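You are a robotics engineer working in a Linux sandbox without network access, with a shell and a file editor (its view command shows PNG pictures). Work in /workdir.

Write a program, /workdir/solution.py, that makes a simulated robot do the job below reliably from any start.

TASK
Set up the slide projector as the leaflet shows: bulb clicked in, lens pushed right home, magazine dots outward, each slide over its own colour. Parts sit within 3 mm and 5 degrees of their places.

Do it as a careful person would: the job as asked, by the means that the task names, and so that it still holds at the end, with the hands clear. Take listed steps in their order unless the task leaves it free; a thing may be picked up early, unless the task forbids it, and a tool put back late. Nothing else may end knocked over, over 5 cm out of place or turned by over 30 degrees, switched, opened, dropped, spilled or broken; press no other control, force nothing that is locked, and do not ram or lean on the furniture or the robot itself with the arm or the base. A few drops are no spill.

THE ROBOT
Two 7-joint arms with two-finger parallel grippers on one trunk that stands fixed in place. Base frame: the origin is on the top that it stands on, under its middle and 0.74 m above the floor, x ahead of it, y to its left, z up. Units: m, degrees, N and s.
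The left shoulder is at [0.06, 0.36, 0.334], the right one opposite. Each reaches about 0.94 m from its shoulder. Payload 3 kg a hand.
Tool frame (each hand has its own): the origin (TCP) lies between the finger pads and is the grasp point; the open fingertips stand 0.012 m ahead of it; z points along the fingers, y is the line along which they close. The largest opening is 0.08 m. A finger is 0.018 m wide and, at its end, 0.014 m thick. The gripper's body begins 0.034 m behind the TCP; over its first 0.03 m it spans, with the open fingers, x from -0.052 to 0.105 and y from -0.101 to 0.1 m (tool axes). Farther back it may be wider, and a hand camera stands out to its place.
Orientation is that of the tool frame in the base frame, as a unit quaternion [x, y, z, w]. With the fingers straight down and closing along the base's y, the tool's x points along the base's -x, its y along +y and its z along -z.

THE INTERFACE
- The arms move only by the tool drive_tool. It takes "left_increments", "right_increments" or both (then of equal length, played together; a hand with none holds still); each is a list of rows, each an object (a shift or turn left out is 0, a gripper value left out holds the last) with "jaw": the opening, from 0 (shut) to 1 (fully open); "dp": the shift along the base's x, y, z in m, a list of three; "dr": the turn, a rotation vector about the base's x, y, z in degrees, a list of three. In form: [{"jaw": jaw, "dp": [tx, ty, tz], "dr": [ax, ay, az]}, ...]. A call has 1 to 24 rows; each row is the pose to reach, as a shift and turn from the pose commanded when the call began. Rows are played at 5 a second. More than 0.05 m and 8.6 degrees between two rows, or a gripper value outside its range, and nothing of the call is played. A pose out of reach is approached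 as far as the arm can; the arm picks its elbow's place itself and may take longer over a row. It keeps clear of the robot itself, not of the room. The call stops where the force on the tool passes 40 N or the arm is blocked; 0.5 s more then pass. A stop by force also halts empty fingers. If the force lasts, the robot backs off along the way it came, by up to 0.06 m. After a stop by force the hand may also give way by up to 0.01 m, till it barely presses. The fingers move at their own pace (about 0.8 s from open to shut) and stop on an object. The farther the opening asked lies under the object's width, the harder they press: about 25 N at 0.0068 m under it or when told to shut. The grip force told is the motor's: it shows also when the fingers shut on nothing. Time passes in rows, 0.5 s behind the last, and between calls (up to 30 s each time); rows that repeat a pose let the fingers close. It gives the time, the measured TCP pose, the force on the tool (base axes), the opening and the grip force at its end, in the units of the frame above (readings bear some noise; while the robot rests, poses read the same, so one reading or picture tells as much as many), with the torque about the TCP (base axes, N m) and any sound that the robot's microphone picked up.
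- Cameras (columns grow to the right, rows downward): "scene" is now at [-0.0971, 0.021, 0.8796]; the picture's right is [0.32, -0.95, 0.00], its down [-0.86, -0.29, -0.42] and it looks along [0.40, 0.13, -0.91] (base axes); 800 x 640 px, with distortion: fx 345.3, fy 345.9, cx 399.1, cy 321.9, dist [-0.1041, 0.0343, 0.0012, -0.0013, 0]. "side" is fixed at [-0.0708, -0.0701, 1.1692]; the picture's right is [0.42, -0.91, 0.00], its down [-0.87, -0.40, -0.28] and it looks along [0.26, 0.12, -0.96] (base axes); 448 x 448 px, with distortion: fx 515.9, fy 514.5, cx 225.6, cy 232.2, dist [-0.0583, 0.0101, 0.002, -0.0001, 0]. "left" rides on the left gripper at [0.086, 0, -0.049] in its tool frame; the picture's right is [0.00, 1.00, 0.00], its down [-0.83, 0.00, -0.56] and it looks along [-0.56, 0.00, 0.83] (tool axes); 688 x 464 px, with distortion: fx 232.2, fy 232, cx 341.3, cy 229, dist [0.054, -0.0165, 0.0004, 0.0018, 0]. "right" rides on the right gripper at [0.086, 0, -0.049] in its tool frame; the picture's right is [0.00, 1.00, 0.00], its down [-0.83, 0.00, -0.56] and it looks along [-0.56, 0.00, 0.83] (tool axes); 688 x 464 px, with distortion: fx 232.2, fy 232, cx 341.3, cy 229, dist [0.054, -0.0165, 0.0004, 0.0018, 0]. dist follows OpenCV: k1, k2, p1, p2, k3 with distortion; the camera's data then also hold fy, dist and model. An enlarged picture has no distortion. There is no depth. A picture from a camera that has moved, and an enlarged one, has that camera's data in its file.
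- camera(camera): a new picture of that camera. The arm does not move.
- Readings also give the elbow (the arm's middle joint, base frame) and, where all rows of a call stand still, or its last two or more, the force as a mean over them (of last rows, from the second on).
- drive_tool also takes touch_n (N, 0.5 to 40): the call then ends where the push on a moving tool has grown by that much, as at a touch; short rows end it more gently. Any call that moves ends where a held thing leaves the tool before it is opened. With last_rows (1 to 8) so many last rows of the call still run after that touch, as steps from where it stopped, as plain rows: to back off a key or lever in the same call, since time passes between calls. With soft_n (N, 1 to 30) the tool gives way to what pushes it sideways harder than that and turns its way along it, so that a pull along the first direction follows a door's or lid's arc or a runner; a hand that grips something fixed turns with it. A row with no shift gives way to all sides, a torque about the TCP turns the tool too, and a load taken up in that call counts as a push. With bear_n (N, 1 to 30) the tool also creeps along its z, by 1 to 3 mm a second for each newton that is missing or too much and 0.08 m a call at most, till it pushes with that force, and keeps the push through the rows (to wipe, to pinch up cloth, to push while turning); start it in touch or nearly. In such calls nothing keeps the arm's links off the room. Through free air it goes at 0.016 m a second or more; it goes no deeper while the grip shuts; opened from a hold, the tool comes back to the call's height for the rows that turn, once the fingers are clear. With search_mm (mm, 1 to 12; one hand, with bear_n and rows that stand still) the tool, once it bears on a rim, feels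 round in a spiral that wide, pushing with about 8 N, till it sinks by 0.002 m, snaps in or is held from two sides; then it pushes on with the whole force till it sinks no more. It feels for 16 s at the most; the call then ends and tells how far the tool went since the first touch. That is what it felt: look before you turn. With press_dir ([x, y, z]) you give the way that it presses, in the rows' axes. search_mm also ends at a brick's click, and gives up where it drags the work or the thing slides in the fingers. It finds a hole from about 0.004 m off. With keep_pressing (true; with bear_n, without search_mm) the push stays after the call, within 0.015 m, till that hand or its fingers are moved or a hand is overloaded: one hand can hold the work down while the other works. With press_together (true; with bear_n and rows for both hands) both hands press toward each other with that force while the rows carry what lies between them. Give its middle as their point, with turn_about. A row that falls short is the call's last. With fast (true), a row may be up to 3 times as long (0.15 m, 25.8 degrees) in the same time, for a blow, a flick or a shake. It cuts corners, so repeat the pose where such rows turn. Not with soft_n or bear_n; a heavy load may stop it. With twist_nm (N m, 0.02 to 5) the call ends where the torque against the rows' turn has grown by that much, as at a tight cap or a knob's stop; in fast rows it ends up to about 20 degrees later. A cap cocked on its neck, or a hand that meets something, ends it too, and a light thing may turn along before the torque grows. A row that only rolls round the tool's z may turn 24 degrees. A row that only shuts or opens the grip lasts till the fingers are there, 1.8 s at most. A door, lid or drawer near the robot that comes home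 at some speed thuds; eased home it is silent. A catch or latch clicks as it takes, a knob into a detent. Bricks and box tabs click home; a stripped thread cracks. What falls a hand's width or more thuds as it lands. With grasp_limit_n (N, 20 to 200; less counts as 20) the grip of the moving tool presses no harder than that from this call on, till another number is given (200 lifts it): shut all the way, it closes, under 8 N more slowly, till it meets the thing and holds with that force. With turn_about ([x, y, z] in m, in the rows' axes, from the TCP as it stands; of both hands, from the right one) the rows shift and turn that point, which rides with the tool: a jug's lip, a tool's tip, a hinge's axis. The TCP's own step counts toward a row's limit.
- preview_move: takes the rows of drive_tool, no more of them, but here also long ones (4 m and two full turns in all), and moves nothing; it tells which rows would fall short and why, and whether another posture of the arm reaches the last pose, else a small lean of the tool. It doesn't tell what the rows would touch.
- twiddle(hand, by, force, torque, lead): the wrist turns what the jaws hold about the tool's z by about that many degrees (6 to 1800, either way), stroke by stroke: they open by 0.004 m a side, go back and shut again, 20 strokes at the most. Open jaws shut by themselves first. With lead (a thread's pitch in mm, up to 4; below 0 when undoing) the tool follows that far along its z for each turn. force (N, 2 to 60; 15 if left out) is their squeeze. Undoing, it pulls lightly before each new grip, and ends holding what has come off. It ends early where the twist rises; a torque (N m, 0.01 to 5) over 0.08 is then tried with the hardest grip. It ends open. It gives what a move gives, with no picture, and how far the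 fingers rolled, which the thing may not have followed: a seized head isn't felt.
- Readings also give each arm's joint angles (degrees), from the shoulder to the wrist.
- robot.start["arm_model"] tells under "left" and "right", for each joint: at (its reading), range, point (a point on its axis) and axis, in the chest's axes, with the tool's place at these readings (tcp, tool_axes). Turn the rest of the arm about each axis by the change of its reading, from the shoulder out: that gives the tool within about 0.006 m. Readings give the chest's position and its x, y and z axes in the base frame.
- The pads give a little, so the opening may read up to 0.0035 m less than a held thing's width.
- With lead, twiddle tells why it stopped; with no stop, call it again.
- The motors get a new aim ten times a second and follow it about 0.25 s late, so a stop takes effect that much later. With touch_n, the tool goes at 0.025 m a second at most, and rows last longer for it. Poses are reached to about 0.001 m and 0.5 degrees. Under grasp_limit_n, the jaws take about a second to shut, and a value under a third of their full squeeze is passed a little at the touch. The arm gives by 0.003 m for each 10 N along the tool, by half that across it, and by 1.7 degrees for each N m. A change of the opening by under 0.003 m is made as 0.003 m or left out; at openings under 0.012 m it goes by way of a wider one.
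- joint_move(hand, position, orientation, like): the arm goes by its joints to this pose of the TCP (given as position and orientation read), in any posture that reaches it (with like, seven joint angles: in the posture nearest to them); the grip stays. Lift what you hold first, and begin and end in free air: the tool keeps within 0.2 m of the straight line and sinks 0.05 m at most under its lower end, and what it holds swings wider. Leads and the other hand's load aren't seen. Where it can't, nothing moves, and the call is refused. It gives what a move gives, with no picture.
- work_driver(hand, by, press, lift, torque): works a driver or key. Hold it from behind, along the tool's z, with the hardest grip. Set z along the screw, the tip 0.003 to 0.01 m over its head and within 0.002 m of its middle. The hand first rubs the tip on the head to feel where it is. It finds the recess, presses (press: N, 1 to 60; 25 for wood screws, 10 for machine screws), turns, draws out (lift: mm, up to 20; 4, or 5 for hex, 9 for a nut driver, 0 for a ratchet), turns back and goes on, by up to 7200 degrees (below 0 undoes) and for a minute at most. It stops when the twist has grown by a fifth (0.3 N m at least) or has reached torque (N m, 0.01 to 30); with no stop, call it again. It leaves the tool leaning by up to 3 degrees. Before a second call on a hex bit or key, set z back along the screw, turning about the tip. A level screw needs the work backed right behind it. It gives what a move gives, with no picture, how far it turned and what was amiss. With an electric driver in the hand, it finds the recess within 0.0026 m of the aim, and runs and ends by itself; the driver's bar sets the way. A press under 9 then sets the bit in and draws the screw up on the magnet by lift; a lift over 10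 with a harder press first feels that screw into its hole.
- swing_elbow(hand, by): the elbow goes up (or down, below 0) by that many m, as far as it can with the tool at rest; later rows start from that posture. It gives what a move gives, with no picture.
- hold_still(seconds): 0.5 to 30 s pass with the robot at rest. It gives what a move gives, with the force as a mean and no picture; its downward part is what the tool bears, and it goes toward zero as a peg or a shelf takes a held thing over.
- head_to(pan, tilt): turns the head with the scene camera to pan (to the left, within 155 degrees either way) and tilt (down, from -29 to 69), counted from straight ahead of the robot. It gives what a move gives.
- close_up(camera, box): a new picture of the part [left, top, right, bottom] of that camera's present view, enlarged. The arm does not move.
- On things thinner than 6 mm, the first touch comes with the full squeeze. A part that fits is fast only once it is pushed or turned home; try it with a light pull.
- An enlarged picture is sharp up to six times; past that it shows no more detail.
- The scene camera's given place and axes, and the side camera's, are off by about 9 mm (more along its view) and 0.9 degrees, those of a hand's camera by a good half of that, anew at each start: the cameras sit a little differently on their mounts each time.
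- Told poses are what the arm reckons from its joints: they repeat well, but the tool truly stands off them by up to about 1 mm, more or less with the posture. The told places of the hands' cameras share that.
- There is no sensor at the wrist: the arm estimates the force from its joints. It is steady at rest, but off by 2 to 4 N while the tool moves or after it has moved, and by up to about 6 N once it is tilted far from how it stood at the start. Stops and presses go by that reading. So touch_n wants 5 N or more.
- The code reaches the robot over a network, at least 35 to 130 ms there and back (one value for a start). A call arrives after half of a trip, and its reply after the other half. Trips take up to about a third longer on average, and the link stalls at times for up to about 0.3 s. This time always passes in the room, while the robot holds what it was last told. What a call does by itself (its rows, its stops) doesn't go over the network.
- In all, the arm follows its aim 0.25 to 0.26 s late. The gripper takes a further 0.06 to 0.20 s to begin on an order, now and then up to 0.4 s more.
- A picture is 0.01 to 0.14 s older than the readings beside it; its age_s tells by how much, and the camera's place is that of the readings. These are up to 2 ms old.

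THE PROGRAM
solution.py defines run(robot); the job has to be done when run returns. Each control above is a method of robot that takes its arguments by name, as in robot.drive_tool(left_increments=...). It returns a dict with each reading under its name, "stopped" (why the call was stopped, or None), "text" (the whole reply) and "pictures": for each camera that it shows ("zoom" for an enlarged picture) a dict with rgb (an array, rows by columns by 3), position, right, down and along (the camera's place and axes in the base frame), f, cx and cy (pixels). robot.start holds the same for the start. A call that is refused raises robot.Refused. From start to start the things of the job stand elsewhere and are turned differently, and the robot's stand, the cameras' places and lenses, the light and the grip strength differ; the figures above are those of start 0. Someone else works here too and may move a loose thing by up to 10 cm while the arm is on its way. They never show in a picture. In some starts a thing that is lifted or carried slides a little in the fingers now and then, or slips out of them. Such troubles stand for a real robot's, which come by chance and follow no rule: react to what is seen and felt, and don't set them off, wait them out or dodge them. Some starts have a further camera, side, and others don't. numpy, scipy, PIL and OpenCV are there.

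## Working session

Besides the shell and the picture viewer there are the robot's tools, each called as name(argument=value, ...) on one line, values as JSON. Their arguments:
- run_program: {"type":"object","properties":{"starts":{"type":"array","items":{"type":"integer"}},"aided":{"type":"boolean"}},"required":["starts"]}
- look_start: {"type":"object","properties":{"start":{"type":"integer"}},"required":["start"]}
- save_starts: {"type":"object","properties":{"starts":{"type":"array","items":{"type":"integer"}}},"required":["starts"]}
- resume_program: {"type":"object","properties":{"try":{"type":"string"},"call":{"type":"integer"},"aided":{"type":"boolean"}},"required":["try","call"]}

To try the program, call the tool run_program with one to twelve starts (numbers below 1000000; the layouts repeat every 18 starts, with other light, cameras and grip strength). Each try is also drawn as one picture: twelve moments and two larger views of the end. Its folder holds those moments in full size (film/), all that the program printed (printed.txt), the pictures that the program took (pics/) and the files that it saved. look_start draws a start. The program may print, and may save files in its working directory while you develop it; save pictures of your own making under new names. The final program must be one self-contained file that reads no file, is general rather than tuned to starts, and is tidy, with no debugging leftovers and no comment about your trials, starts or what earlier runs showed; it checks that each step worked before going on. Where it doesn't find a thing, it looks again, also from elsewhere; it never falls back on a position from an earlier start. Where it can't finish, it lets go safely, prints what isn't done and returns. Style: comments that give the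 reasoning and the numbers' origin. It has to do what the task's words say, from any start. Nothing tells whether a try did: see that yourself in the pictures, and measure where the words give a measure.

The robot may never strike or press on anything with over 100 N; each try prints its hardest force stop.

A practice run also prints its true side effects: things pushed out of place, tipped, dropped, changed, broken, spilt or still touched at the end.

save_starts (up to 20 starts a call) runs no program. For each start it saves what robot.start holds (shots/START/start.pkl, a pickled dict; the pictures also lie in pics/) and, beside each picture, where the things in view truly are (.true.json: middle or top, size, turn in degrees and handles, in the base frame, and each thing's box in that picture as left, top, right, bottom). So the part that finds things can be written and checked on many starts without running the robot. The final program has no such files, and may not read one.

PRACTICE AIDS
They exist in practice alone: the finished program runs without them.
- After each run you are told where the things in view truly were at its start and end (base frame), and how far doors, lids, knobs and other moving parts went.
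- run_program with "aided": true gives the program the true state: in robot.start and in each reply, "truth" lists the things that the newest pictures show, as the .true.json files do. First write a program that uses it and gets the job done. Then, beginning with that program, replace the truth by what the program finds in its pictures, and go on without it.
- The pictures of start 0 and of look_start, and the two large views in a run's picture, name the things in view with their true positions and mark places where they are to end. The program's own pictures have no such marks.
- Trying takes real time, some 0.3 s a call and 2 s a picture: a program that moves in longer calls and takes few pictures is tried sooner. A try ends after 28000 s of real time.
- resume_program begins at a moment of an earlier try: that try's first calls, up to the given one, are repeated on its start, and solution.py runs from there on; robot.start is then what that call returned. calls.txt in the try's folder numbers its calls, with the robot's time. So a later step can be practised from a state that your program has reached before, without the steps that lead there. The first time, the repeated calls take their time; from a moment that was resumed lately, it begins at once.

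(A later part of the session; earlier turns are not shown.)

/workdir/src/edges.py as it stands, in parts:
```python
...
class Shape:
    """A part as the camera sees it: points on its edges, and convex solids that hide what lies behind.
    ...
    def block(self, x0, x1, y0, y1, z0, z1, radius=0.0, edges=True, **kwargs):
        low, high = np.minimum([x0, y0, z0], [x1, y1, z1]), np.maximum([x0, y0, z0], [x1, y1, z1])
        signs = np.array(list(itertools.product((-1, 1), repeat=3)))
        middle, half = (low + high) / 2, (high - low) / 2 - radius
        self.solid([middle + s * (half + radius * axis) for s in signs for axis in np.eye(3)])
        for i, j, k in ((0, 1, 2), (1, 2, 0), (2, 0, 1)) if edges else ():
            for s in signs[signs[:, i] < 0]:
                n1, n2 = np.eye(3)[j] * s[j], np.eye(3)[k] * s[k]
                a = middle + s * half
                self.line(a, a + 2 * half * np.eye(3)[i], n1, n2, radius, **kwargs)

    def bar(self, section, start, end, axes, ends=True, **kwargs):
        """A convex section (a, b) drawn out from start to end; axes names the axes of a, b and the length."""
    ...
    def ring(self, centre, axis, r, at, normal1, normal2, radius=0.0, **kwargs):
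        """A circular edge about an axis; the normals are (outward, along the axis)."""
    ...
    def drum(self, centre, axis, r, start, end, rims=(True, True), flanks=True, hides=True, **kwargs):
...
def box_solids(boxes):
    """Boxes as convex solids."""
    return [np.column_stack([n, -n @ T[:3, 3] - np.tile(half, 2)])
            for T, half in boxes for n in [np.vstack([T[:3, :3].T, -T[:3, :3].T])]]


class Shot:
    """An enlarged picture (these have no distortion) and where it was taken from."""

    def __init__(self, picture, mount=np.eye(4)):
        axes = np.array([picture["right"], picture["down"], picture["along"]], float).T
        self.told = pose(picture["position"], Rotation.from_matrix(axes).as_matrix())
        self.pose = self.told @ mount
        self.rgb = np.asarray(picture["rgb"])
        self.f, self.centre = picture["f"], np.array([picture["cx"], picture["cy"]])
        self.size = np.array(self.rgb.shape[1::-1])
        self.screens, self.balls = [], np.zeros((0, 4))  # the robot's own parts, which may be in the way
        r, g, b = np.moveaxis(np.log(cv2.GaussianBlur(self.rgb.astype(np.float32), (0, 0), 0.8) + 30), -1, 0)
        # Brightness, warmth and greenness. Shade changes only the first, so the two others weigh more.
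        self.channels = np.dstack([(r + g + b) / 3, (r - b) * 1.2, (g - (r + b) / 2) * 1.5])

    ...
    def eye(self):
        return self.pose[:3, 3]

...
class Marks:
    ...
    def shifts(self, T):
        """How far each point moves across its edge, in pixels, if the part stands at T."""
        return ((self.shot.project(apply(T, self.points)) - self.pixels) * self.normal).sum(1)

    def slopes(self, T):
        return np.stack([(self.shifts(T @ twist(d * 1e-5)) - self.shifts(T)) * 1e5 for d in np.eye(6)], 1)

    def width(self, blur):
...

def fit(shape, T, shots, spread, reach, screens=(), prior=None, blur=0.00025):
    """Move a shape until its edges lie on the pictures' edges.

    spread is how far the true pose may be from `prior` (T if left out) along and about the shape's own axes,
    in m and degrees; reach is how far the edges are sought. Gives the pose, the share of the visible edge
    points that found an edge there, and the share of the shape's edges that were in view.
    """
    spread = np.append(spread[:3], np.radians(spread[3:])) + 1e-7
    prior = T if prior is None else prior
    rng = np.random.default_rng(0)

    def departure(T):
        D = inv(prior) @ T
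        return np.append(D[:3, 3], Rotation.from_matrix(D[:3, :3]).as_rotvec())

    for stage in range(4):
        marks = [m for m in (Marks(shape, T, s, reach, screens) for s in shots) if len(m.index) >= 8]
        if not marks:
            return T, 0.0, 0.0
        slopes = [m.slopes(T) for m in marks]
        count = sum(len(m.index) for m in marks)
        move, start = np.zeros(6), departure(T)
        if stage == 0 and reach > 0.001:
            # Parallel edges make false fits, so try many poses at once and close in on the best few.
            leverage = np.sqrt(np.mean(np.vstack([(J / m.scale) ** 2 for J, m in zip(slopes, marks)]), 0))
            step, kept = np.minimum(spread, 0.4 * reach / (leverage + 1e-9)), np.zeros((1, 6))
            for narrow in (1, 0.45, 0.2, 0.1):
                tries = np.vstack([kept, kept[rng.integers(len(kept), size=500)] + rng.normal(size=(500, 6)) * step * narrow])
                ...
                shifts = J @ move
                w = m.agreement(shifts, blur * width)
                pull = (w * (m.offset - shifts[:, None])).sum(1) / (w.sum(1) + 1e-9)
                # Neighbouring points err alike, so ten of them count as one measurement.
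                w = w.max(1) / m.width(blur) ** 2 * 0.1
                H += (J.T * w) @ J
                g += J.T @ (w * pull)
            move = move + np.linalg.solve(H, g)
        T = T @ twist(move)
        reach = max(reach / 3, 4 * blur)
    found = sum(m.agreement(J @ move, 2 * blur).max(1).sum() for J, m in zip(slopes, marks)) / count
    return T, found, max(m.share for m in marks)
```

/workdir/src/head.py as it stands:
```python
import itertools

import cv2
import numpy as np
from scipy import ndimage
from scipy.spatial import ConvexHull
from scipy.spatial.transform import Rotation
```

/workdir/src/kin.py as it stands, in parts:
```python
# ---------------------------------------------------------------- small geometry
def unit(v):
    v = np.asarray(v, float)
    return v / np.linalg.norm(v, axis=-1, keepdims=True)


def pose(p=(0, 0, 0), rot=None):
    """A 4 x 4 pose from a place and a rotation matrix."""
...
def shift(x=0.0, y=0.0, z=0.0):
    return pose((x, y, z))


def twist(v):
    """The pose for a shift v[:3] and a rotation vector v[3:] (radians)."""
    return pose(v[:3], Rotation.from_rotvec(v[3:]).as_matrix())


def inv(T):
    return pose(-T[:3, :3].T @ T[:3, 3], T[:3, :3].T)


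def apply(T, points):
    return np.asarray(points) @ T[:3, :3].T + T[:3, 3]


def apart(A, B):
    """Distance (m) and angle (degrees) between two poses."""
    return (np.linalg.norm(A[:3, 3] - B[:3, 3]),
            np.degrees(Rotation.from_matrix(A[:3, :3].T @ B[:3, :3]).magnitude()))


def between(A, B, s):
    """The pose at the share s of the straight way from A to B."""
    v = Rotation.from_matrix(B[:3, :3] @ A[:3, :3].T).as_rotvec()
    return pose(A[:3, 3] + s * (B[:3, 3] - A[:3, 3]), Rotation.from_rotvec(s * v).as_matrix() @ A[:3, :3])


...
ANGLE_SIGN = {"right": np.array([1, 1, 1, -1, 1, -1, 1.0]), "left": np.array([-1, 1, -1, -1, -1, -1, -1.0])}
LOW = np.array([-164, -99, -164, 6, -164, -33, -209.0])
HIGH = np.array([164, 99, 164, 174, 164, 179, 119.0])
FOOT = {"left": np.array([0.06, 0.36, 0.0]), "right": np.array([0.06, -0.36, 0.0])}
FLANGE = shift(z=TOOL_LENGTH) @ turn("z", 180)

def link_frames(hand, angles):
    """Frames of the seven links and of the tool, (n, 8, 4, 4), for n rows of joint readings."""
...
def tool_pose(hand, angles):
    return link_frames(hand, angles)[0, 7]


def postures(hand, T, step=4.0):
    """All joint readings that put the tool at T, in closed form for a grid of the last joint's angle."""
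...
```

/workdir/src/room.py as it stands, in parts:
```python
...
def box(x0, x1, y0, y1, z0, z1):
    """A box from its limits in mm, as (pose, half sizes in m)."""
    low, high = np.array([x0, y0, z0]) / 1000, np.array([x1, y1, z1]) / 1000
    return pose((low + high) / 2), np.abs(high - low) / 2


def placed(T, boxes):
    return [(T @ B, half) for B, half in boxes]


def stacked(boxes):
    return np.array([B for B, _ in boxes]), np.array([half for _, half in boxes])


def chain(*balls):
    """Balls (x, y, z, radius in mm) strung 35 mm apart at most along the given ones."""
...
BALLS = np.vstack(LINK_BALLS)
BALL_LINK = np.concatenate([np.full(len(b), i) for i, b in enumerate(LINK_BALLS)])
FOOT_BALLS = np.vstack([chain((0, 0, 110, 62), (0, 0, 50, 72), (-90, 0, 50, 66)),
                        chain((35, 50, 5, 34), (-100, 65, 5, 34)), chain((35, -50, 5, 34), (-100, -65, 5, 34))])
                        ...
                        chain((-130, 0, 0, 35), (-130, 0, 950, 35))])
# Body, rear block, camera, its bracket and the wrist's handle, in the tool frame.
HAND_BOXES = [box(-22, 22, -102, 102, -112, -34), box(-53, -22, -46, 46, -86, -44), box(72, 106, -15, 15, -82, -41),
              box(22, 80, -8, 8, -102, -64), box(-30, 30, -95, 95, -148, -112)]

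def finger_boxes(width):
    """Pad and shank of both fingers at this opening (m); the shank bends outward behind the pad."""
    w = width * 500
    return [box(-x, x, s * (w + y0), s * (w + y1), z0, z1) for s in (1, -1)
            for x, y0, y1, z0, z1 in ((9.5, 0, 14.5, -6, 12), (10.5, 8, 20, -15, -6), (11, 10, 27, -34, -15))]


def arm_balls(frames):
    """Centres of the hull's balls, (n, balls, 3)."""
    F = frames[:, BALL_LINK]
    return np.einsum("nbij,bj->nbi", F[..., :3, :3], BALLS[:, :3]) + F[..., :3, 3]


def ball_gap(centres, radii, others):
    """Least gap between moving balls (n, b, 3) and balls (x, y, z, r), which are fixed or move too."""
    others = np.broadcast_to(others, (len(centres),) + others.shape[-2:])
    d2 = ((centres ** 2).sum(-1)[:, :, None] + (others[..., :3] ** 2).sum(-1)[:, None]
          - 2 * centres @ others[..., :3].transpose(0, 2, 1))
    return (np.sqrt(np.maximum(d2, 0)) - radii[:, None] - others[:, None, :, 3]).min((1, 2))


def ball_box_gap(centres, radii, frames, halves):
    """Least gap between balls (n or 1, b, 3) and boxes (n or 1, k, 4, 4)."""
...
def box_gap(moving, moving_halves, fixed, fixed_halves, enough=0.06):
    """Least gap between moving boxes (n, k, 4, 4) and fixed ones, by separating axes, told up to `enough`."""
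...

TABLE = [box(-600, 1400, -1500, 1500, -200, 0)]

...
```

View /workdir/v/a.png

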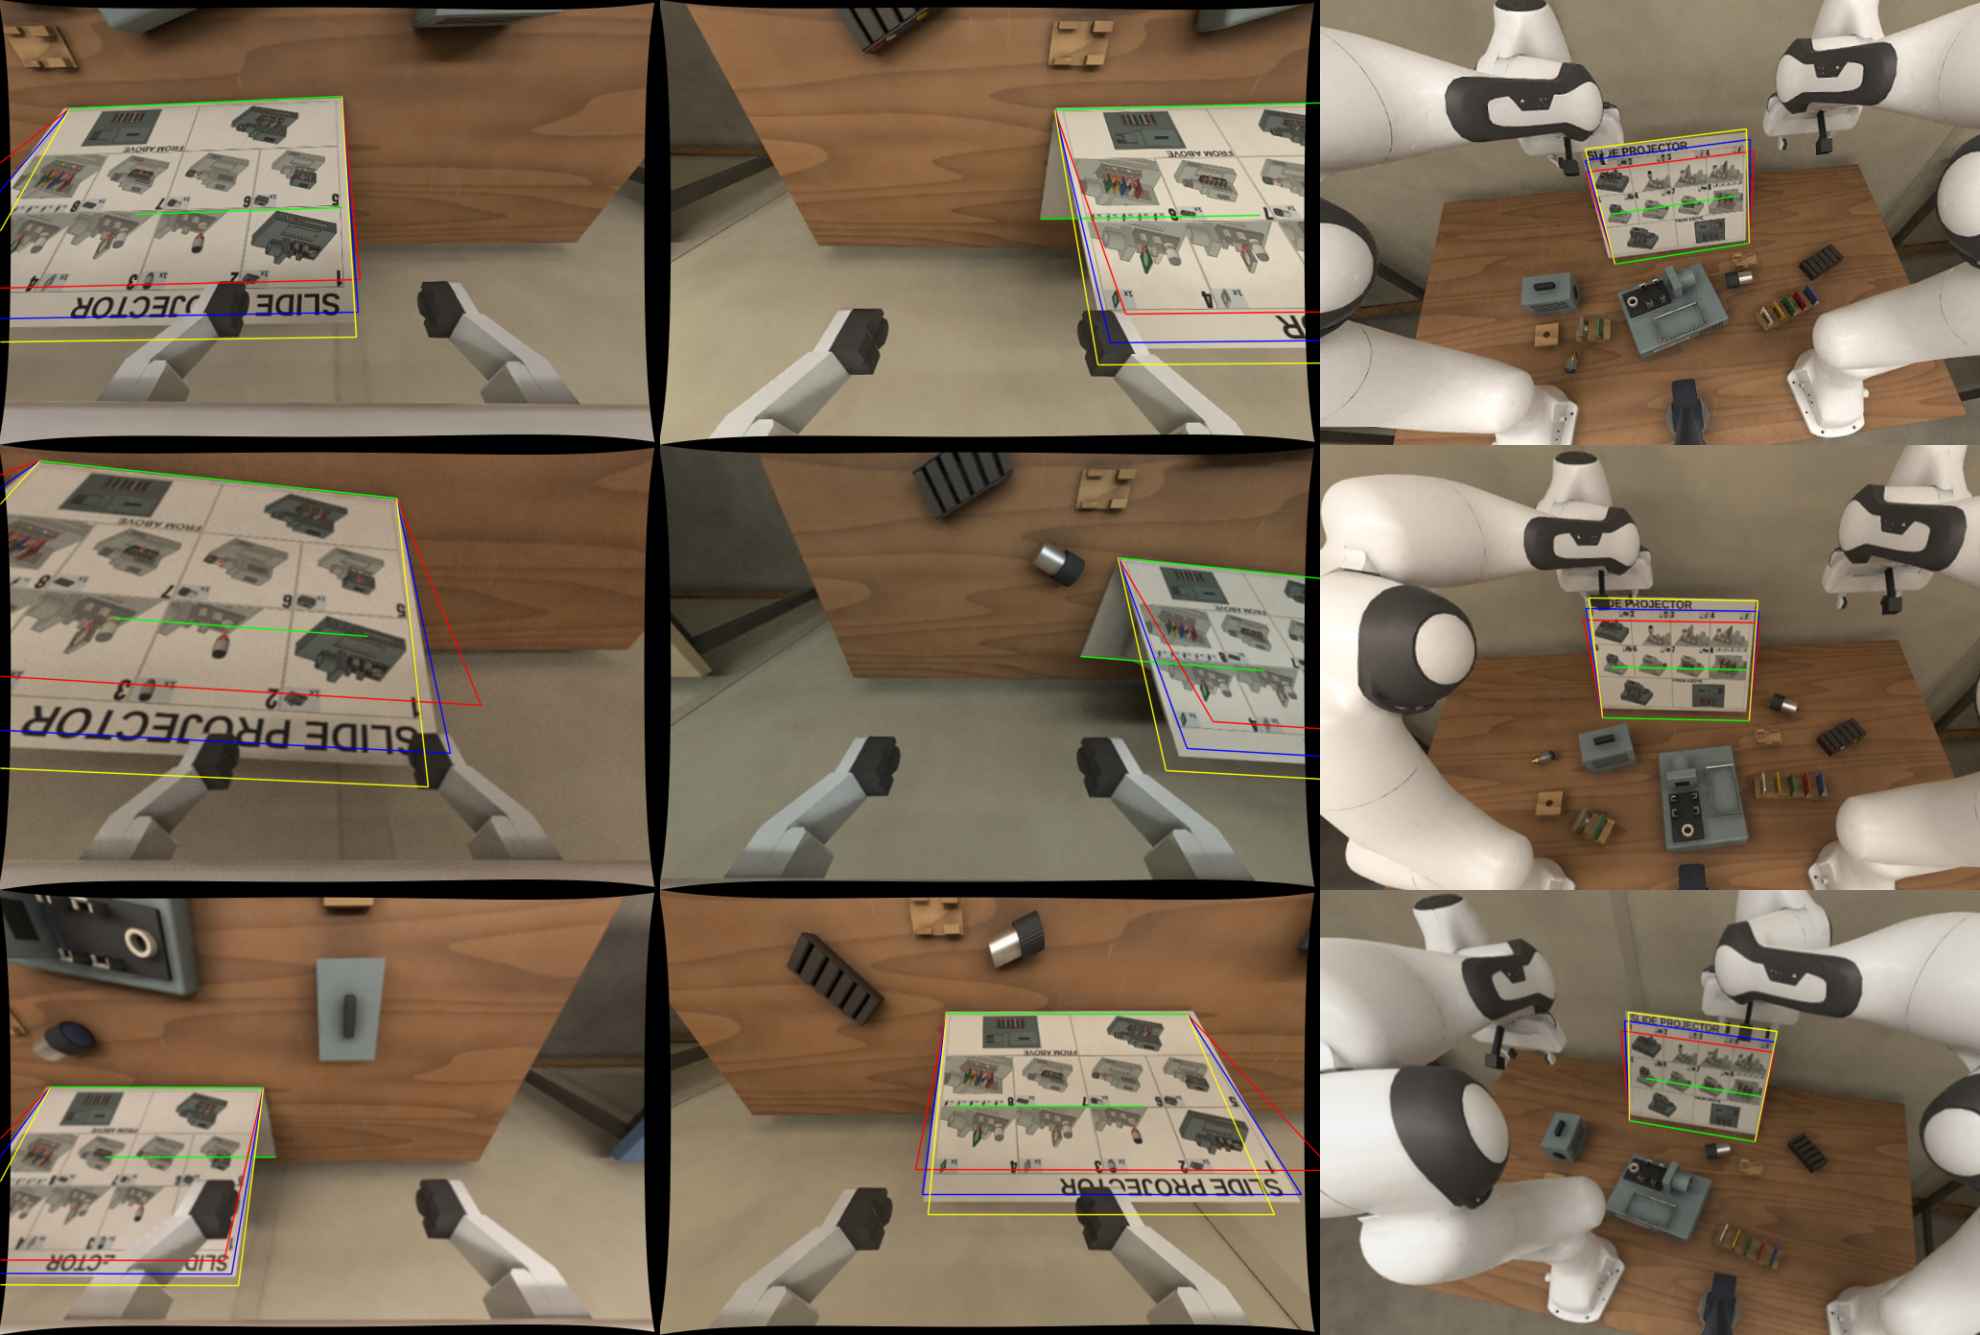

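View /workdir/v/b.png

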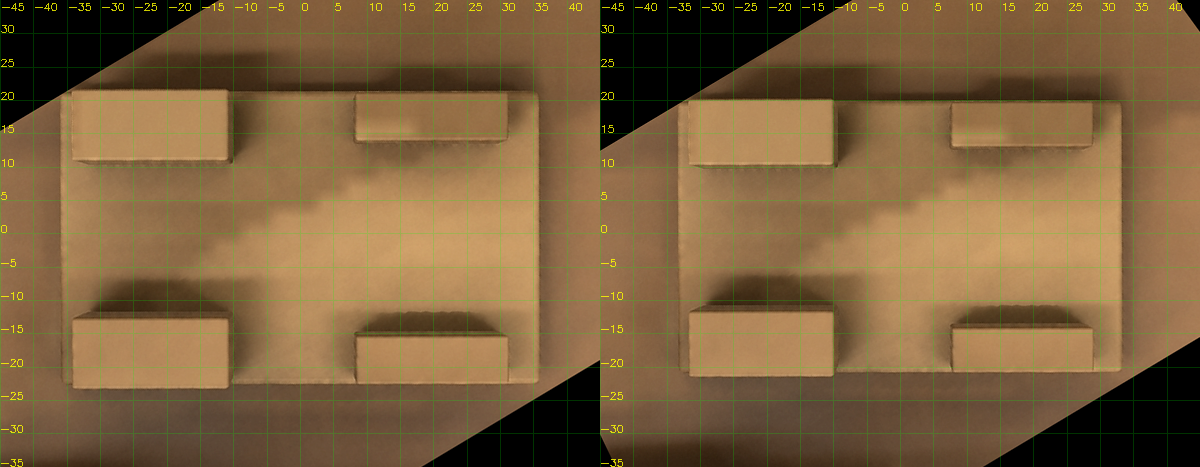

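```bash
cd /workdir && cat >> src/kin.py <<'EOF'


def follow(hand, angles, T):
    """Where the least joint motion takes each posture when the tool goes to T; NaN where it doesn't get there."""
    angles = np.array(angles, float, ndmin=2)
    for _ in range(7):
        F = link_frames(hand, angles)
        axes, tool = F[:, :7, :3, 2] * ANGLE_SIGN[hand][:, None], F[:, 7]
        J = np.concatenate([np.cross(axes, tool[:, None, :3, 3] - F[:, :7, :3, 3]), axes], -1)
        error = np.hstack([T[:3, 3] - tool[:, :3, 3],
                           Rotation.from_matrix(T[:3, :3] @ tool[:, :3, :3].transpose(0, 2, 1)).as_rotvec()])
        step = J @ np.linalg.solve(J.transpose(0, 2, 1) @ J + 1e-5 * np.eye(6), error[..., None])
        angles += np.clip(np.degrees(step[..., 0]), -20, 20)
    angles[np.abs(error).max(1) > 0.001] = np.nan
    return angles
EOF
python3 - <<'EOF'
s=open('/workdir/src/room.py').read()
a=s.index('FOOT_BALLS = '); b=s.index('# Body, rear block')
s=s[:a]+'''# What stands still of the robot: the arms' feet, and the head's pole with its plate.
FRAME_BALLS = np.vstack([chain((0, 0, 0, 72), (0, 0, 50, 68), (0, 0, 141, 56)) + np.append(foot, 0)
                         for foot in FOOT.values()] + [chain((0, 0, 15, 58)), chain((-12, 0, 100, 28), (-150, 0, 950, 34))])
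FRAME_BOXES = [box(-130, 72, -30, 30, 40, 105)] + [
    part for foot in FOOT.values() for part in placed(pose(foot), [
        box(-140, 40, -92, 92, 0, 14), box(-130, 25, -66, 66, 0, 75), box(-110, 0, -48, 48, 0, 110)])]
'''+s[b:]
a=s.index('TABLE = [')
s=s[:a]+'''def corners(boxes):
    """The eight corners of each box, in one list."""
    return np.vstack([apply(T, SIGNS * half) for T, half in boxes])


class Space:
    """The room, the robot's frame and the resting arm, as one moving arm meets them."""

    def __init__(self, hand, boxes, other_angles, other_boxes):
        self.hand = hand
        self.room = stacked(FRAME_BOXES + list(boxes))
        frames = link_frames(OTHER[hand], other_angles)
        self.fixed = np.vstack([FRAME_BALLS, np.column_stack([arm_balls(frames)[0], BALLS[:, 3]])])
        self.other_tool = stacked(placed(frames[0, 7], other_boxes))

    def tool_gap(self, tools, hull):
        """Gap to the room's things, and height over the table, of the hand's boxes at tool poses (n, 4, 4)."""
        boxes, halves = stacked(hull)
        boxes = tools[:, None] @ boxes
        low = (boxes[..., 2, 3] - (np.abs(boxes[..., 2, :3]) * halves).sum(-1)).min(1)
        gap = np.minimum(box_gap(boxes, halves, *self.room),
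                         ball_box_gap(FRAME_BALLS[None, :, :3], FRAME_BALLS[:, 3], boxes, halves))
        return gap, low

    def link_gaps(self, angles, hull):
        """Gap of the links to the room, and of the arm and hand to the robot's two arms."""
        frames = link_frames(self.hand, angles)
        centres, radii = arm_balls(frames), BALLS[:, 3]
        boxes, halves = stacked(hull)
        boxes = frames[:, 7, None] @ boxes
        far, inner, fore = BALL_LINK >= 2, BALL_LINK <= 3, BALL_LINK == 4
        outer = np.arange(len(BALLS)) >= np.argmax(fore) + 3  # the forearm's root always lies near the upper arm
        room = np.minimum(ball_box_gap(centres[:, far], radii[far], self.room[0][None], self.room[1]),
                          (centres[:, far, 2] - radii[far]).min(1))
        own = np.concatenate([centres, np.broadcast_to(radii[:, None], centres.shape[:2] + (1,))], -1)
        other = self.fixed[len(FRAME_BALLS):]
        robot = np.min([ball_gap(centres[:, far], radii[far], self.fixed),
                        ball_gap(centres[:, outer], radii[outer], own[:, BALL_LINK <= 1]),
                        ball_box_gap(centres[:, far], radii[far], self.other_tool[0][None], self.other_tool[1]),
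                        ball_box_gap(other[None, :, :3], other[:, 3], boxes, halves),
                        ball_box_gap(centres[:, inner], radii[inner], boxes, halves),
                        # The hand's corner may come near the forearm beside it; the joints' ranges allow for that.
                        ball_box_gap(centres[:, fore], radii[fore], boxes, halves) + 0.015], 0)
        return room, robot

    def gaps(self, angles, hull):
        """For each posture the least gap to the room and to the robot."""
        room, robot = self.link_gaps(angles, hull)
        tools = link_frames(self.hand, angles)[:, 7]
        boxes, halves = stacked(hull)
        return np.array([np.min([room, *self.tool_gap(tools, hull)], 0),
                         np.minimum(robot, box_gap(tools[:, None] @ boxes, halves, *self.other_tool))])

    def best_posture(self, ways, hull, near=None, limit=np.inf):
        """The cheapest of several ways for the tool, and the posture to begin it in: (cost, index, angles).

        A way is (cost, tool poses). A posture costs for its twist, for joints near their limits and for narrow
        gaps, all along the way. The index is None if no way costs less than the limit.
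        """
        found = []
        for index, (cost, poses) in enumerate(ways):
            start = postures(self.hand, poses[-1]) if cost < limit else []
            if not len(start):
                continue
            line = [start[np.argsort(strain(start))[:40:2]]]
            for T in poses[-2::-1]:
                ahead = follow(self.hand, line[-1], T)
                line = [q[np.isfinite(ahead[:, 0])] for q in line + [ahead]]
                if not len(line[0]):
                    break
            line = np.stack(line[::-1], 1)
            costs = cost + strain(line).max(1) + (np.abs(np.diff(line, axis=1)).max((1, 2), initial=0) / 50) ** 2
            if near is not None:
                costs += np.abs(line[:, 0] - near).max(1) / 150
            found += [(c, index, q) for c, q in zip(costs, line) if c < limit]
        found.sort(key=lambda entry: entry[0])
        best = (limit, None, None)
        for first in range(0, min(len(found), 240), 12):
            batch = [entry for entry in found[first:first + 12] if entry[0] < best[0]]
            if not batch:
                break
            gaps = np.array(self.link_gaps(np.vstack([line[[0, -1]] for _, _, line in batch]), hull))
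            for (cost, index, line), (room, robot) in zip(batch, gaps.reshape(2, -1, 2).min(2).T):
                cost += narrowness(room, 0.012, 0.05) + narrowness(robot, 0.006, 0.04)
                if cost < best[0]:
                    best = (cost, index, line[0])
        return best

    def route(self, start, goal, hull):
        """Corners of a way in joint space that keeps clear (less so only near an end that isn't), or None."""
        ends = np.array([start, goal])
        end_gaps = self.gaps(ends, hull)

        def free(a, b):
            line = a + np.linspace(0, 1, int(np.abs(b - a).max() / 3) + 2)[:, None] * (b - a)
            # From each end's own gap, the demand grows by half a millimetre for each degree travelled.
            away = np.abs(line[:, None] - ends).max(-1) * 0.0005
            need = np.minimum((end_gaps[:, None] - 0.002 + away).min(-1), [[0.03], [0.02]])
            return all((self.gaps(line[i], hull) >= need[:, i]).all() for i in (np.s_[::-5], np.s_[:]))

        def shortened(way):
            kept, i = [], 0
            while i < len(way) - 1:
                i = next(j for j in range(len(way) - 1, i, -1) if j == i + 1 or free(way[i], way[j]))
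                kept.append(way[i])
            return kept

        if free(start, goal):
            return [goal]
        # Grow a tree from each end. Their first branches go straight up, which mostly does it.
        trees = [([start], [-1]), ([goal], [-1])]
        for nodes, parents in trees:
            for _ in range(3):
                above = follow(self.hand, nodes[-1], shift(z=0.06) @ tool_pose(self.hand, nodes[-1]))[0]
                if ((above > LOW + 3) & (above < HIGH - 3)).all() and free(nodes[-1], above):
                    parents.append(len(nodes) - 1)
                    nodes.append(above)
        pairs = sorted(itertools.product(range(len(trees[0][0])), range(len(trees[1][0]))), key=sum)[1:]
        rng = np.random.default_rng(0)
        for attempt in range(800):
            if not pairs:
                side = attempt % 2
                (nodes, parents), (far_nodes, _) = trees[side], trees[1 - side]
                centre = start + rng.random() * (goal - start)
                aim = centre + rng.random() * (EASY - centre) + rng.normal(size=7) * (15 + attempt * 0.1)
                aim = np.clip(aim, LOW + 6, HIGH - 6)
                i = int(np.argmin(np.linalg.norm(np.array(nodes) - aim, axis=1)))
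                new = nodes[i] + (aim - nodes[i]) * min(1, rng.uniform(15, 60) / np.abs(aim - nodes[i]).max())
                if not free(nodes[i], new):
                    continue
                nodes.append(new)
                parents.append(i)
                j = int(np.argmin(np.linalg.norm(np.array(far_nodes) - new, axis=1)))
                pairs = [(j, len(nodes) - 1) if side else (len(nodes) - 1, j)]
            pair = pairs.pop(0)
            if free(trees[0][0][pair[0]], trees[1][0][pair[1]]):
                halves = []
                for (nodes, parents), i in zip(trees, pair):
                    halves.append([nodes[i]])
                    while parents[i] >= 0:
                        i = parents[i]
                        halves[-1].append(nodes[i])
                return shortened(halves[0][::-1] + halves[1])
        return None


EASY = np.array([0, -15, 0, 125, 0, 70, -45.0])  # elbow up, wrist straight, the last joint in mid range


def strain(angles):
    """What a posture costs: its twist from the easy one, and joints within 25 degrees of a limit."""
    margin = np.minimum(angles - LOW, HIGH - angles)
    cost = (((angles - EASY) / [110, 120, 70, 200, 70, 150, 300]) ** 2 + (np.maximum(25 - margin, 0) / 13) ** 2).sum(-1)
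    return np.where(margin.min(-1) < 3, np.inf, cost)


def narrowness(gap, least, ample):
    """What a gap costs: nothing if it is ample, 3 if it is the least that will do."""
    return np.inf if gap < least else 3 * (max(ample - gap, 0) / (ample - least)) ** 2
'''
s=s.replace('''def finger_boxes(width):
    """Pad and shank of both fingers at this opening (m); the shank bends outward behind the pad."""
    w = width * 500
    return [box(-x, x, s * (w + y0), s * (w + y1), z0, z1) for s in (1, -1)
            for x, y0, y1, z0, z1 in ((9.5, 0, 14.5, -6, 12), (10.5, 8, 20, -15, -6), (11, 10, 27, -34, -15))]''',
'''def hand_boxes(width):
    """The hand with its fingers at this opening (m); a finger's shank bends outward behind the pad."""
    w = width * 500
    return HAND_BOXES + [box(-x, x, s * (w + y0), s * (w + y1), z0, z1) for s in (1, -1) for x, y0, y1, z0, z1
                         in ((9, 0, 14.4, -6, 12), (9.5, 8, 21, -15, -6), (10.5, 10, 27, -34, -15))]''')
open('/workdir/src/room.py','w').write(s)
s=open('/workdir/src/kin.py').read()
s=s.replace('''FLANGE = shift''','''OTHER = {"left": "right", "right": "left"}
FLANGE = shift''')
s=s.replace('''# ---------------------------------------------------------------- small geometry
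''','''# ---------------------------------------------------------------- small geometry
SIGNS = np.array(list(itertools.product((-1, 1), repeat=3)))  # the corners of a cube


''')
open('/workdir/src/kin.py','w').write(s)
s=open('/workdir/src/edges.py').read()
s=s.replace('''        signs = np.array(list(itertools.product((-1, 1), repeat=3)))
''','').replace('for s in signs for axis','for s in SIGNS for axis').replace('signs[signs[:, i] < 0]','SIGNS[SIGNS[:, i] < 0]')
# Shot takes its pose directly
s=s.replace('''    def __init__(self, picture, mount=np.eye(4)):
        axes = np.array([picture["right"], picture["down"], picture["along"]], float).T
        self.told = pose(picture["position"], Rotation.from_matrix(axes).as_matrix())
        self.pose = self.told @ mount
''','''    def __init__(self, picture, T):
        self.pose = T
''')
s=s.replace('''class Shot:''','''def told_pose(picture):
    axes = np.array([picture["right"], picture["down"], picture["along"]], float).T
    return pose(picture["position"], Rotation.from_matrix(axes).as_matrix())


class Shot:''')
s=s.replace('''    def slopes(self, T):
        return np.stack([(self.shifts(T @ twist(d * 1e-5)) - self.shifts(T)) * 1e5 for d in np.eye(6)], 1)
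''','''    def slopes(self, T, axes):
        """The points' shifts for each metre along, and radian about, these axes (a pose in the shape's frame)."""
        return np.stack([self.shifts(T @ axes @ twist(d * 1e-6) @ inv(axes)) * 1e6 for d in np.eye(6)], 1)
''')
s=s.replace('''def fit(shape, T, shots, spread, reach, screens=(), prior=None, blur=0.00025):''','''def fit(shape, T, shots, spread, reach, screens=(), axes=None, blur=0.00025):''')
s=s.replace('''    spread is how far the true pose may be from `prior` (T if left out) along and about the shape's own axes,
    in m and degrees; reach is how far the edges are sought. Gives the pose, the share of the visible edge
    points that found an edge there, and the share of the shape's edges that were in view.
''','''    spread is how far the true pose may be from T, in m and degrees, along and about the given axes (a pose;
    the base's axes through the shape's origin if left out); reach is how far the edges are sought. Gives the
    pose, the share of the visible edge points that found an edge there, and the share that was in view.
''')
s=s.replace('''    prior = T if prior is None else prior
    rng = np.random.default_rng(0)

    def departure(T):
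        D = inv(prior) @ T
''','''    prior = pose(T[:3, 3]) if axes is None else axes
    axes = inv(T) @ prior
    rng = np.random.default_rng(0)

    def departure(T):
        D = inv(prior) @ T @ axes
''')
s=s.replace('m.slopes(T) for','m.slopes(T, axes) for').replace('T = T @ twist(move)','T = T @ axes @ twist(move) @ inv(axes)')
open('/workdir/src/edges.py','w').write(s)
EOF
cat > src/parts.py <<'EOF'


# ---------------------------------------------------------------- the parts
# All sizes are in mm. They were measured by fitting these edge models to enlarged pictures.
X, Y, Z = np.eye(3)
O = np.zeros(3)
DARK, WARM, COOL = (-1, 0, 0), (0, 1, 0), (0, -1, 0)  # tones, against the wood


def fingers_shape(width):
    """The fingers' clearest lines as the hand's own camera sees them, in the tool frame."""
    s = Shape(0.7)
    for side in (1, -1):
        for a, b in (((9, 9.3, -5), (9, 9.3, 7)), ((9, 14.26, -5), (9, 14.15, 7)), ((9, 1.5, 9.5), (9, 12.5, 9.5)),
                     ((-9, 1.5, -5.4), (-9, 6.5, -5.4)), ((8, 7.96, -6), (-8, 7.96, -6)),
                     ((9.2, 16.08, -7), (9.2, 24.5, -20)), ((9.2, 8.58, -7), (9.2, 15.4, -18)),
                     ((-9.2, 8.6, -7), (-9.2, 14.5, -18))):
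            s.line(*((np.array([a, b]) + Y * width * 500) * [1, side, 1]), X, X)
    return s


AXIS_Y, AXIS_Z = 42, 84  # the projector's optical axis, in its frame: x toward the lens, z up from the table
SOCKET_X, CONDENSER_X, FILTER_X, TRAY_Y = -93, -54, -18, -54
PITCH = 22  # of the magazine's slots and dots


def projector_shape():
    s = Shape()
    s.block(-125, 125, -95, 95, -10, 50, 6)
    s.block(-113, 3, AXIS_Y - 36, AXIS_Y + 36, 47, 58.2, 2.5)
    s.block(-113, 3, AXIS_Y - 36, AXIS_Y + 36, 50, 51, outline=True)
    socket = np.array([SOCKET_X, AXIS_Y, 0])
    s.drum(socket, "z", 13, 58, 70, hides=False)
    s.drum(socket, "z", 13, 58, 66.5, rims=(False, False), flanks=False)
    s.ring(socket, "z", 8.2, 70, (0, 1), (-1, 1))
    for side in (1, -1):
        for x, half in ((CONDENSER_X, 8.4), (FILTER_X, 5.9)):
            back = [(30.5, 58), (30.5, 83.8), (28.6, 83.8), (26.4, 80.4), (26.4, 58)]
            s.bar([(AXIS_Y + side * y, z) for y, z in back], x - half, x + half, "yzx")
            for way in (1, -1):
                cheek = [(0, 58), (0, 83.8), (0.8, 83.8), (3, 80.4), (3, 58)]
                s.bar([(x + way * (half - d), z) for d, z in cheek], AXIS_Y + side * 20.2, AXIS_Y + side * 26.4, "xzy")
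        wall = [(0, 50), (0, 59), (2.2, 59), (4.1, 56.6), (4.1, 50)]
        s.bar([(side * (64 - d), z) for d, z in wall], TRAY_Y - 34.2, TRAY_Y + 34.2, "xzy")
        s.bar([(TRAY_Y + side * (34.2 - d), z) for d, z in wall], -60, 60, "yzx", ends=False)
    s.block(14, 36, AXIS_Y - 34, AXIS_Y + 34, 45, 118, 3)
    s.block(13.7, 15, AXIS_Y - 17, AXIS_Y + 17, 72, 96)
    barrel = np.array([0, AXIS_Y, AXIS_Z])
    s.drum(barrel, "x", 24.5, 36, 78, rims=(False, True), hides=False)
    s.drum(barrel, "x", 24.5, 36, 73.5, rims=(False, False), flanks=False)
    s.ring(barrel, "x", 20.5, 78, (0, 1), (-1, 1))
    s.ring(barrel, "x", 18.5, 76, (-1, 1), (-1, 0))
    return s


PROJECTOR_BOXES = ([box(-125, 125, -95, 95, 0, 50), box(-113, 3, 6, 78, 50, 58), box(-106, -80, 29, 55, 58, 70),
                    box(14, 36, 8, 76, 50, 118), box(36, 78, 17.5, 66.5, 50, 100), box(36, 78, 26, 58, 100, 108.5),
                    box(-64, 64, -88.2, -84, 50, 59), box(-64, 64, -24, -19.8, 50, 59),
                    box(-64, -60, -84, -24, 50, 59), box(60, 64, -84, -24, 50, 59)]
                   + [box(x - half, x + half, AXIS_Y + side * 20, AXIS_Y + side * 30.5, 58, 84)
                      for x, half in ((CONDENSER_X, 8.4), (FILTER_X, 5.9)) for side in (1, -1)])


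def bulb_shape():
    """Along z: base, flange, glass, cap."""
    s = Shape(1.0)
    s.drum(O, "z", 7.8, -27.6, -17.6, rims=(True, False))
    s.ring(O, "z", 6.9, -28.5, (0, -1), (1, -1))
    s.drum(O, "z", 12.2, -17.6, -12.6)
    s.drum(O, "z", 13.9, -8, 20, rims=(False, False), tone=COOL)
    s.ring(O, "z", 13.9, 18.2, (1, 0), (1, 0))
    s.ring(O, "z", 7, 20, (1, 0), (0, 1), 6.8, tone=COOL)
    return s


def lens_shape():
    """Along z: the tube, then the ribbed ring with the glass in its end."""
    s = Shape(1.5)
    s.drum(O, "z", 18, -34.5, 4)
    s.ring(O, "z", 16.5, -36, (0, -1), (1, -1))
    s.drum(O, "z", 22.8, 4, 35.8)
    s.ring(O, "z", 17.8, 35.8, (0, 1), (0, 1))
    return s


def plate_shape(thickness, side, rounding, glass=0.0):
    """A square plate, x across it."""
    s = Shape(1.0)
    s.block(-thickness / 2, thickness / 2, -side / 2, side / 2, -side / 2, side / 2, rounding)
    for way in (1, -1) if glass else ():
        s.ring(O, "x", glass, way * thickness / 2, (0, way), (0, way))
    return s


def cover_shape():
    s = Shape()
    s.block(-62, 62, -40, 40, 0, 78)
    s.block(-25, 25, -7, 7, 73, 96, 2.5)
    return s


def magazine_shape():
    """The dots are on its -y side."""
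    s = Shape()
    for k in range(-2, 4):
        back, front = max((k - 1) * PITCH + 2, -59), min(k * PITCH - 2, 59)
        top = ([(back, 26), (back + 2, 28)] if k > -2 else [(back, 28)]) + (
            [(front - 2, 28), (front, 26)] if k < 3 else [(front, 28)])
        s.bar([(back, 0)] + top + [(front, 0)], -26.2, 26.2, "xzy", ends=False)
    for side in (1, -1):
        s.bar([(side * y, z) for y, z in ((29, 0), (29, 28), (27.6, 28), (26.2, 26.2), (26.2, 0))], -59, 59, "yzx")
    return s


def block_shape(*blocks):
    s = Shape(3.0)
    for limits in blocks:
        s.block(*limits)
    return s


def leaflet_shape():
    """A card folded to a roof, the printed side toward -y."""
    s = Shape(6.0)
    s.bar([(-96.5, 0), (52, 265), (96.5, 0)], -210, 210, "yzx")
    return s
EOF
cat > src/rig.py <<'EOF'


# ---------------------------------------------------------------- the robot's controls
class Setback(Exception):
    """A step didn't work; the job looks at things anew and goes on from what it finds."""


class Rig:
    """Moves and pictures in terms of poses."""

    def __init__(self, robot):
        self.robot, self.read = robot, dict(robot.start)
        self.lens = {name: picture for name, picture in robot.start["pictures"].items()}
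        self.offset = {hand: np.zeros(3) for hand in OTHER}  # from where a tool is told to be to where it is
        self.mount = {hand: inv(self.tool(hand)) @ told_pose(self.lens[hand]) for hand in OTHER}
        self.scene_mount = np.eye(4)
        self.rested = True

    def do(self, control, **arguments):
        try:
            reply = getattr(self.robot, control)(**arguments)
        except self.robot.Refused as refusal:
            raise Setback(f"{control} was refused: {refusal}")
        self.read.update(reply)
        self.rested = control == "hold_still"
        return reply

    def tool(self, hand):
        rotation = Rotation.from_quat(self.read[hand + "_orientation"]).as_matrix()
        return pose(self.read[hand + "_position"] + self.offset[hand], rotation)

    def angles(self, hand):
        return np.array(self.read[hand + "_joint angles"], float)

    def width(self, hand):
        return self.read[hand + "_width"]

    def rest(self):
        """Let the arms settle, so that readings and pictures belong together."""
        if not self.rested:
            self.do("hold_still", seconds=0.6)

    def jaws(self, hand, width):
        self.do("drive_tool", **{hand + "_increments": [{"jaw": float(np.clip(width / 0.08, 0, 1))}] * 2})

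    def glide(self, hand, goals, step=0.02, **options):
        """Move the tool straight through these poses, `step` m a row. Gives why it was stopped, or None."""
        way = [self.tool(hand)]
        for goal in goals:
            start = way[-1]
            distance, angle = apart(start, goal)
            n = max(1, int(np.ceil(max(distance / step, angle / 4))))
            way += [between(start, goal, (i + 1) / n) for i in range(n)]
        for first in range(0, len(way) - 1, 24):
            start = way[first]
            rows = [{"dp": (T[:3, 3] - start[:3, 3]).tolist(),
                     "dr": Rotation.from_matrix(T[:3, :3] @ start[:3, :3].T).as_rotvec(degrees=True).tolist()}
                    for T in way[first + 1:first + 25]]
            stopped = self.do("drive_tool", **{hand + "_increments": rows}, **options)["stopped"]
            if stopped:
                return stopped
        return None

    def swing(self, hand, goal):
        """Go to a posture by the joints, in steps short enough to leave the arm no other way."""
        start = self.angles(hand)
        n = max(1, int(np.ceil(np.abs(goal - start).max() / 60)))
        for i in range(n):
            like = start + (goal - start) * (i + 1) / n
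            T = tool_pose(hand, like)
            stopped = self.do("joint_move", hand=hand, position=T[:3, 3].tolist(), like=like.tolist(),
                              orientation=Rotation.from_matrix(T[:3, :3]).as_quat().tolist())["stopped"]
            if stopped:
                raise Setback(f"the {hand} arm was stopped: {stopped}")

    def zoom(self, camera, T, points):
        """An enlarged picture of these points by a camera that stands at T."""
        lens = self.lens[camera]
        local = apply(inv(T), points)
        local[:, 2] = np.maximum(local[:, 2], 0.3 * np.linalg.norm(local, axis=1))
        size = np.array(np.shape(lens["rgb"])[1::-1])
        pixels = np.clip(local[:, :2] / local[:, 2:] * lens["f"] + [lens["cx"], lens["cy"]], 0, size)
        # Past six times there is no more detail.
        half = size / 2 * np.clip((np.ptp(pixels, axis=0) / size).max() * 1.06, 1 / 6, 1)
        middle = np.clip((pixels.min(0) + pixels.max(0)) / 2, half, size - half)
        limits = np.round([*(middle - half), *(middle + half)]).astype(int).tolist()
        return self.do("close_up", camera=camera, box=limits)["pictures"]["zoom"]

    def shot(self, hand, points):
        """A picture of these points by a hand's camera. Its place follows from the tool's reading."""
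        self.rest()
        tool = self.tool(hand)
        picture = self.zoom(hand, tool @ self.mount[hand], points)
        self.rested = True
        shot = Shot(picture, tool @ self.mount[hand])
        shot.screens = box_solids([(T, half + 0.001) for T, half in placed(tool, hand_boxes(self.width(hand))[5:])])
        return shot
EOF
python3 - <<'EOF'
import pickle
d=pickle.load(open('/workdir/shots/1/start.pkl','rb'))
print(d.keys()); print({k:(v if k!='rgb' else v.shape) for k,v in d['pictures']['scene'].items()})
EOF
cat runs/008_start5/calls.txt | head -30
```

```text
dict_keys(['stopped', 'text', 'time', 'left_position', 'left_orientation', 'left_force', 'left_wrist_torque', 'left_width', 'left_grip_force', 'left_joint angles', 'left_elbow', 'right_position', 'right_orientation', 'right_force', 'right_wrist_torque', 'right_width', 'right_grip_force', 'right_joint angles', 'right_elbow', 'chest position', 'chest axes', 'head pan, tilt', 'pictures', 'arm_model'])
{'position': array([-0.0956, -0.0094,  0.8786]), 'right': array([-0.1423, -0.9898,  0.    ]), 'down': array([-0.9025,  0.1298, -0.4108]), 'along': array([ 0.4066, -0.0585, -0.9117]), 'f': 352.0, 'cx': 399.1, 'cy': 321.9, 'fy': 352.5, 'dist': array([-0.1041,  0.0343,  0.0012, -0.0013,  0.    ]), 'model': 'radial', 'age_s': 0.033, 'rgb': (640, 800, 3)}
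1 5.1 s joint_move
2 6.7 s hold_still
3 6.8 s close_up
4 8.0 s drive_tool
5 9.1 s hold_still
6 9.2 s close_up
7 9.3 s close_up
8 9.4 s close_up
9 9.5 s close_up
10 10.9 s drive_tool
11 12.0 s hold_still
12 12.1 s close_up
13 12.2 s close_up
14 12.3 s close_up
15 12.4 s close_up
16 14.0 s drive_tool
17 15.1 s hold_still
18 15.2 s close_up
19 15.3 s close_up
20 15.4 s close_up
21 15.5 s close_up
22 17.1 s drive_tool
23 18.2 s hold_still
24 18.3 s close_up
25 18.4 s close_up
26 20.0 s drive_tool
27 21.1 s hold_still
28 21.2 s close_up
29 21.3 s close_up
30 23.1 s drive_tool
```

```bash
cd /workdir && cat >> src/rig.py <<'EOF'

    def calibrate(self, hand):
        """Find how the hand's camera really sits, from where it shows the open fingers."""
        tool, width = self.tool(hand), self.width(hand)
        shots = []
        for side in (1, -1):
            finger = corners([box(-10, 10, side * (width * 500 - 6), side * (width * 500 + 30), -24, 18)])
            shots.append(Shot(self.zoom(hand, tool @ self.mount[hand], apply(tool, finger)), self.mount[hand]))
        # The camera is off by some 5 mm and half a degree; the fingers seem to be off by as much.
        T, found, _ = fit(fingers_shape(width), np.eye(4), shots, [0.005] * 3 + [0.4] * 3, 0.009, axes=self.mount[hand])
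        T, found, _ = fit(fingers_shape(width), T, shots, [0.002] * 3 + [0.3] * 3, 0.0008, blur=0.0001)
        if found < 0.45:
            return False
        self.mount[hand] = inv(T) @ self.mount[hand]
        return True

    def overview(self):
        """The whole table from the head, pieced together from four enlarged pictures."""
        self.rest()
        f, size = 900, np.array([1600, 1000])
        whole = np.zeros((size[1], size[0], 3), np.uint8)
        for side in itertools.product((-1, 1), repeat=2):
            rays = np.array([[0, 0, 1], [*(size * side / 2 / f), 1]]) - np.append(side, 0) * [[0.02], [0]]
            picture = self.zoom("scene", np.eye(4), rays)
            k = f / picture["f"]
            warp = np.array([[k, 0, size[0] / 2 - k * picture["cx"]], [0, k, size[1] / 2 - k * picture["cy"]]])
            cv2.warpAffine(np.asarray(picture["rgb"]), warp, tuple(size), whole, borderMode=cv2.BORDER_TRANSPARENT)
        self.rested = True
        return Shot({"rgb": whole, "f": f, "cx": size[0] / 2, "cy": size[1] / 2}, told_pose(picture) @ self.scene_mount)
EOF
cat > x4.py <<'EOF'
import pickle,time
def run(robot):
    r=Rig(robot); out={'truth':{t['name']:t for t in robot.start['truth']}}
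    def truth():
        for t in r.read.get('truth',[]): out['truth'].setdefault(t['name'],t)
    leaf=[box(420,800,-500,500,0,268),box(50,650,-700,700,0,120)]
    PARK=np.array([-65,-15,0,135,0,60,-45.])
    def go(h,q):
        sp=Space(h,leaf,r.angles(OTHER[h]),hand_boxes(.08)); t=time.time()
        way=sp.route(r.angles(h),q,hand_boxes(.08)); print('route',h,None if way is None else len(way),'%.2f'%(time.time()-t))
        for c in way: r.swing(h,c); print('   off',(r.angles(h)-c).round())
    for h in OTHER: go(h,PARK)
    r.do('head_to',pan=0,tilt=66); r.rest()
    zs=[]; z0=r.zoom
    def zoom(*a):
        p=z0(*a); zs.append(p); truth(); return p
    r.zoom=zoom
    out['mount0']=dict(r.mount); out['width']={h:r.width(h) for h in OTHER}
    for h in OTHER:
        m=r.mount[h]; ok=r.calibrate(h); D=inv(m)@r.mount[h]; print(h,ok,D[:3,3]*1000,Rotation.from_matrix(D[:3,:3]).as_rotvec(degrees=True))
    out['fingers']=list(zs); out['mount']=dict(r.mount)
    def keep(s): return dict(pic=dict(rgb=s.rgb,f=s.f,cx=s.centre[0],cy=s.centre[1]),pose=s.pose,angles={h:r.angles(h) for h in OTHER},tools={h:r.tool(h) for h in OTHER})
    s=r.overview(); out['scene']=keep(s)
    go('left',np.array([-60,-15,0,135,0,60,-170.]))
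    out['left']=keep(r.shot('left',corners([box(-60,380,400,680,0,30)])))
    out['left2']=keep(r.shot('left',corners([box(150,500,100,500,0,30)])))
    pickle.dump(out,open('over.pkl','wb'))
EOF
cat src/head.py src/kin.py src/room.py src/edges.py src/parts.py src/rig.py x4.py > solution.py; python3 -c "import solution"
```

```text
(no output)
```

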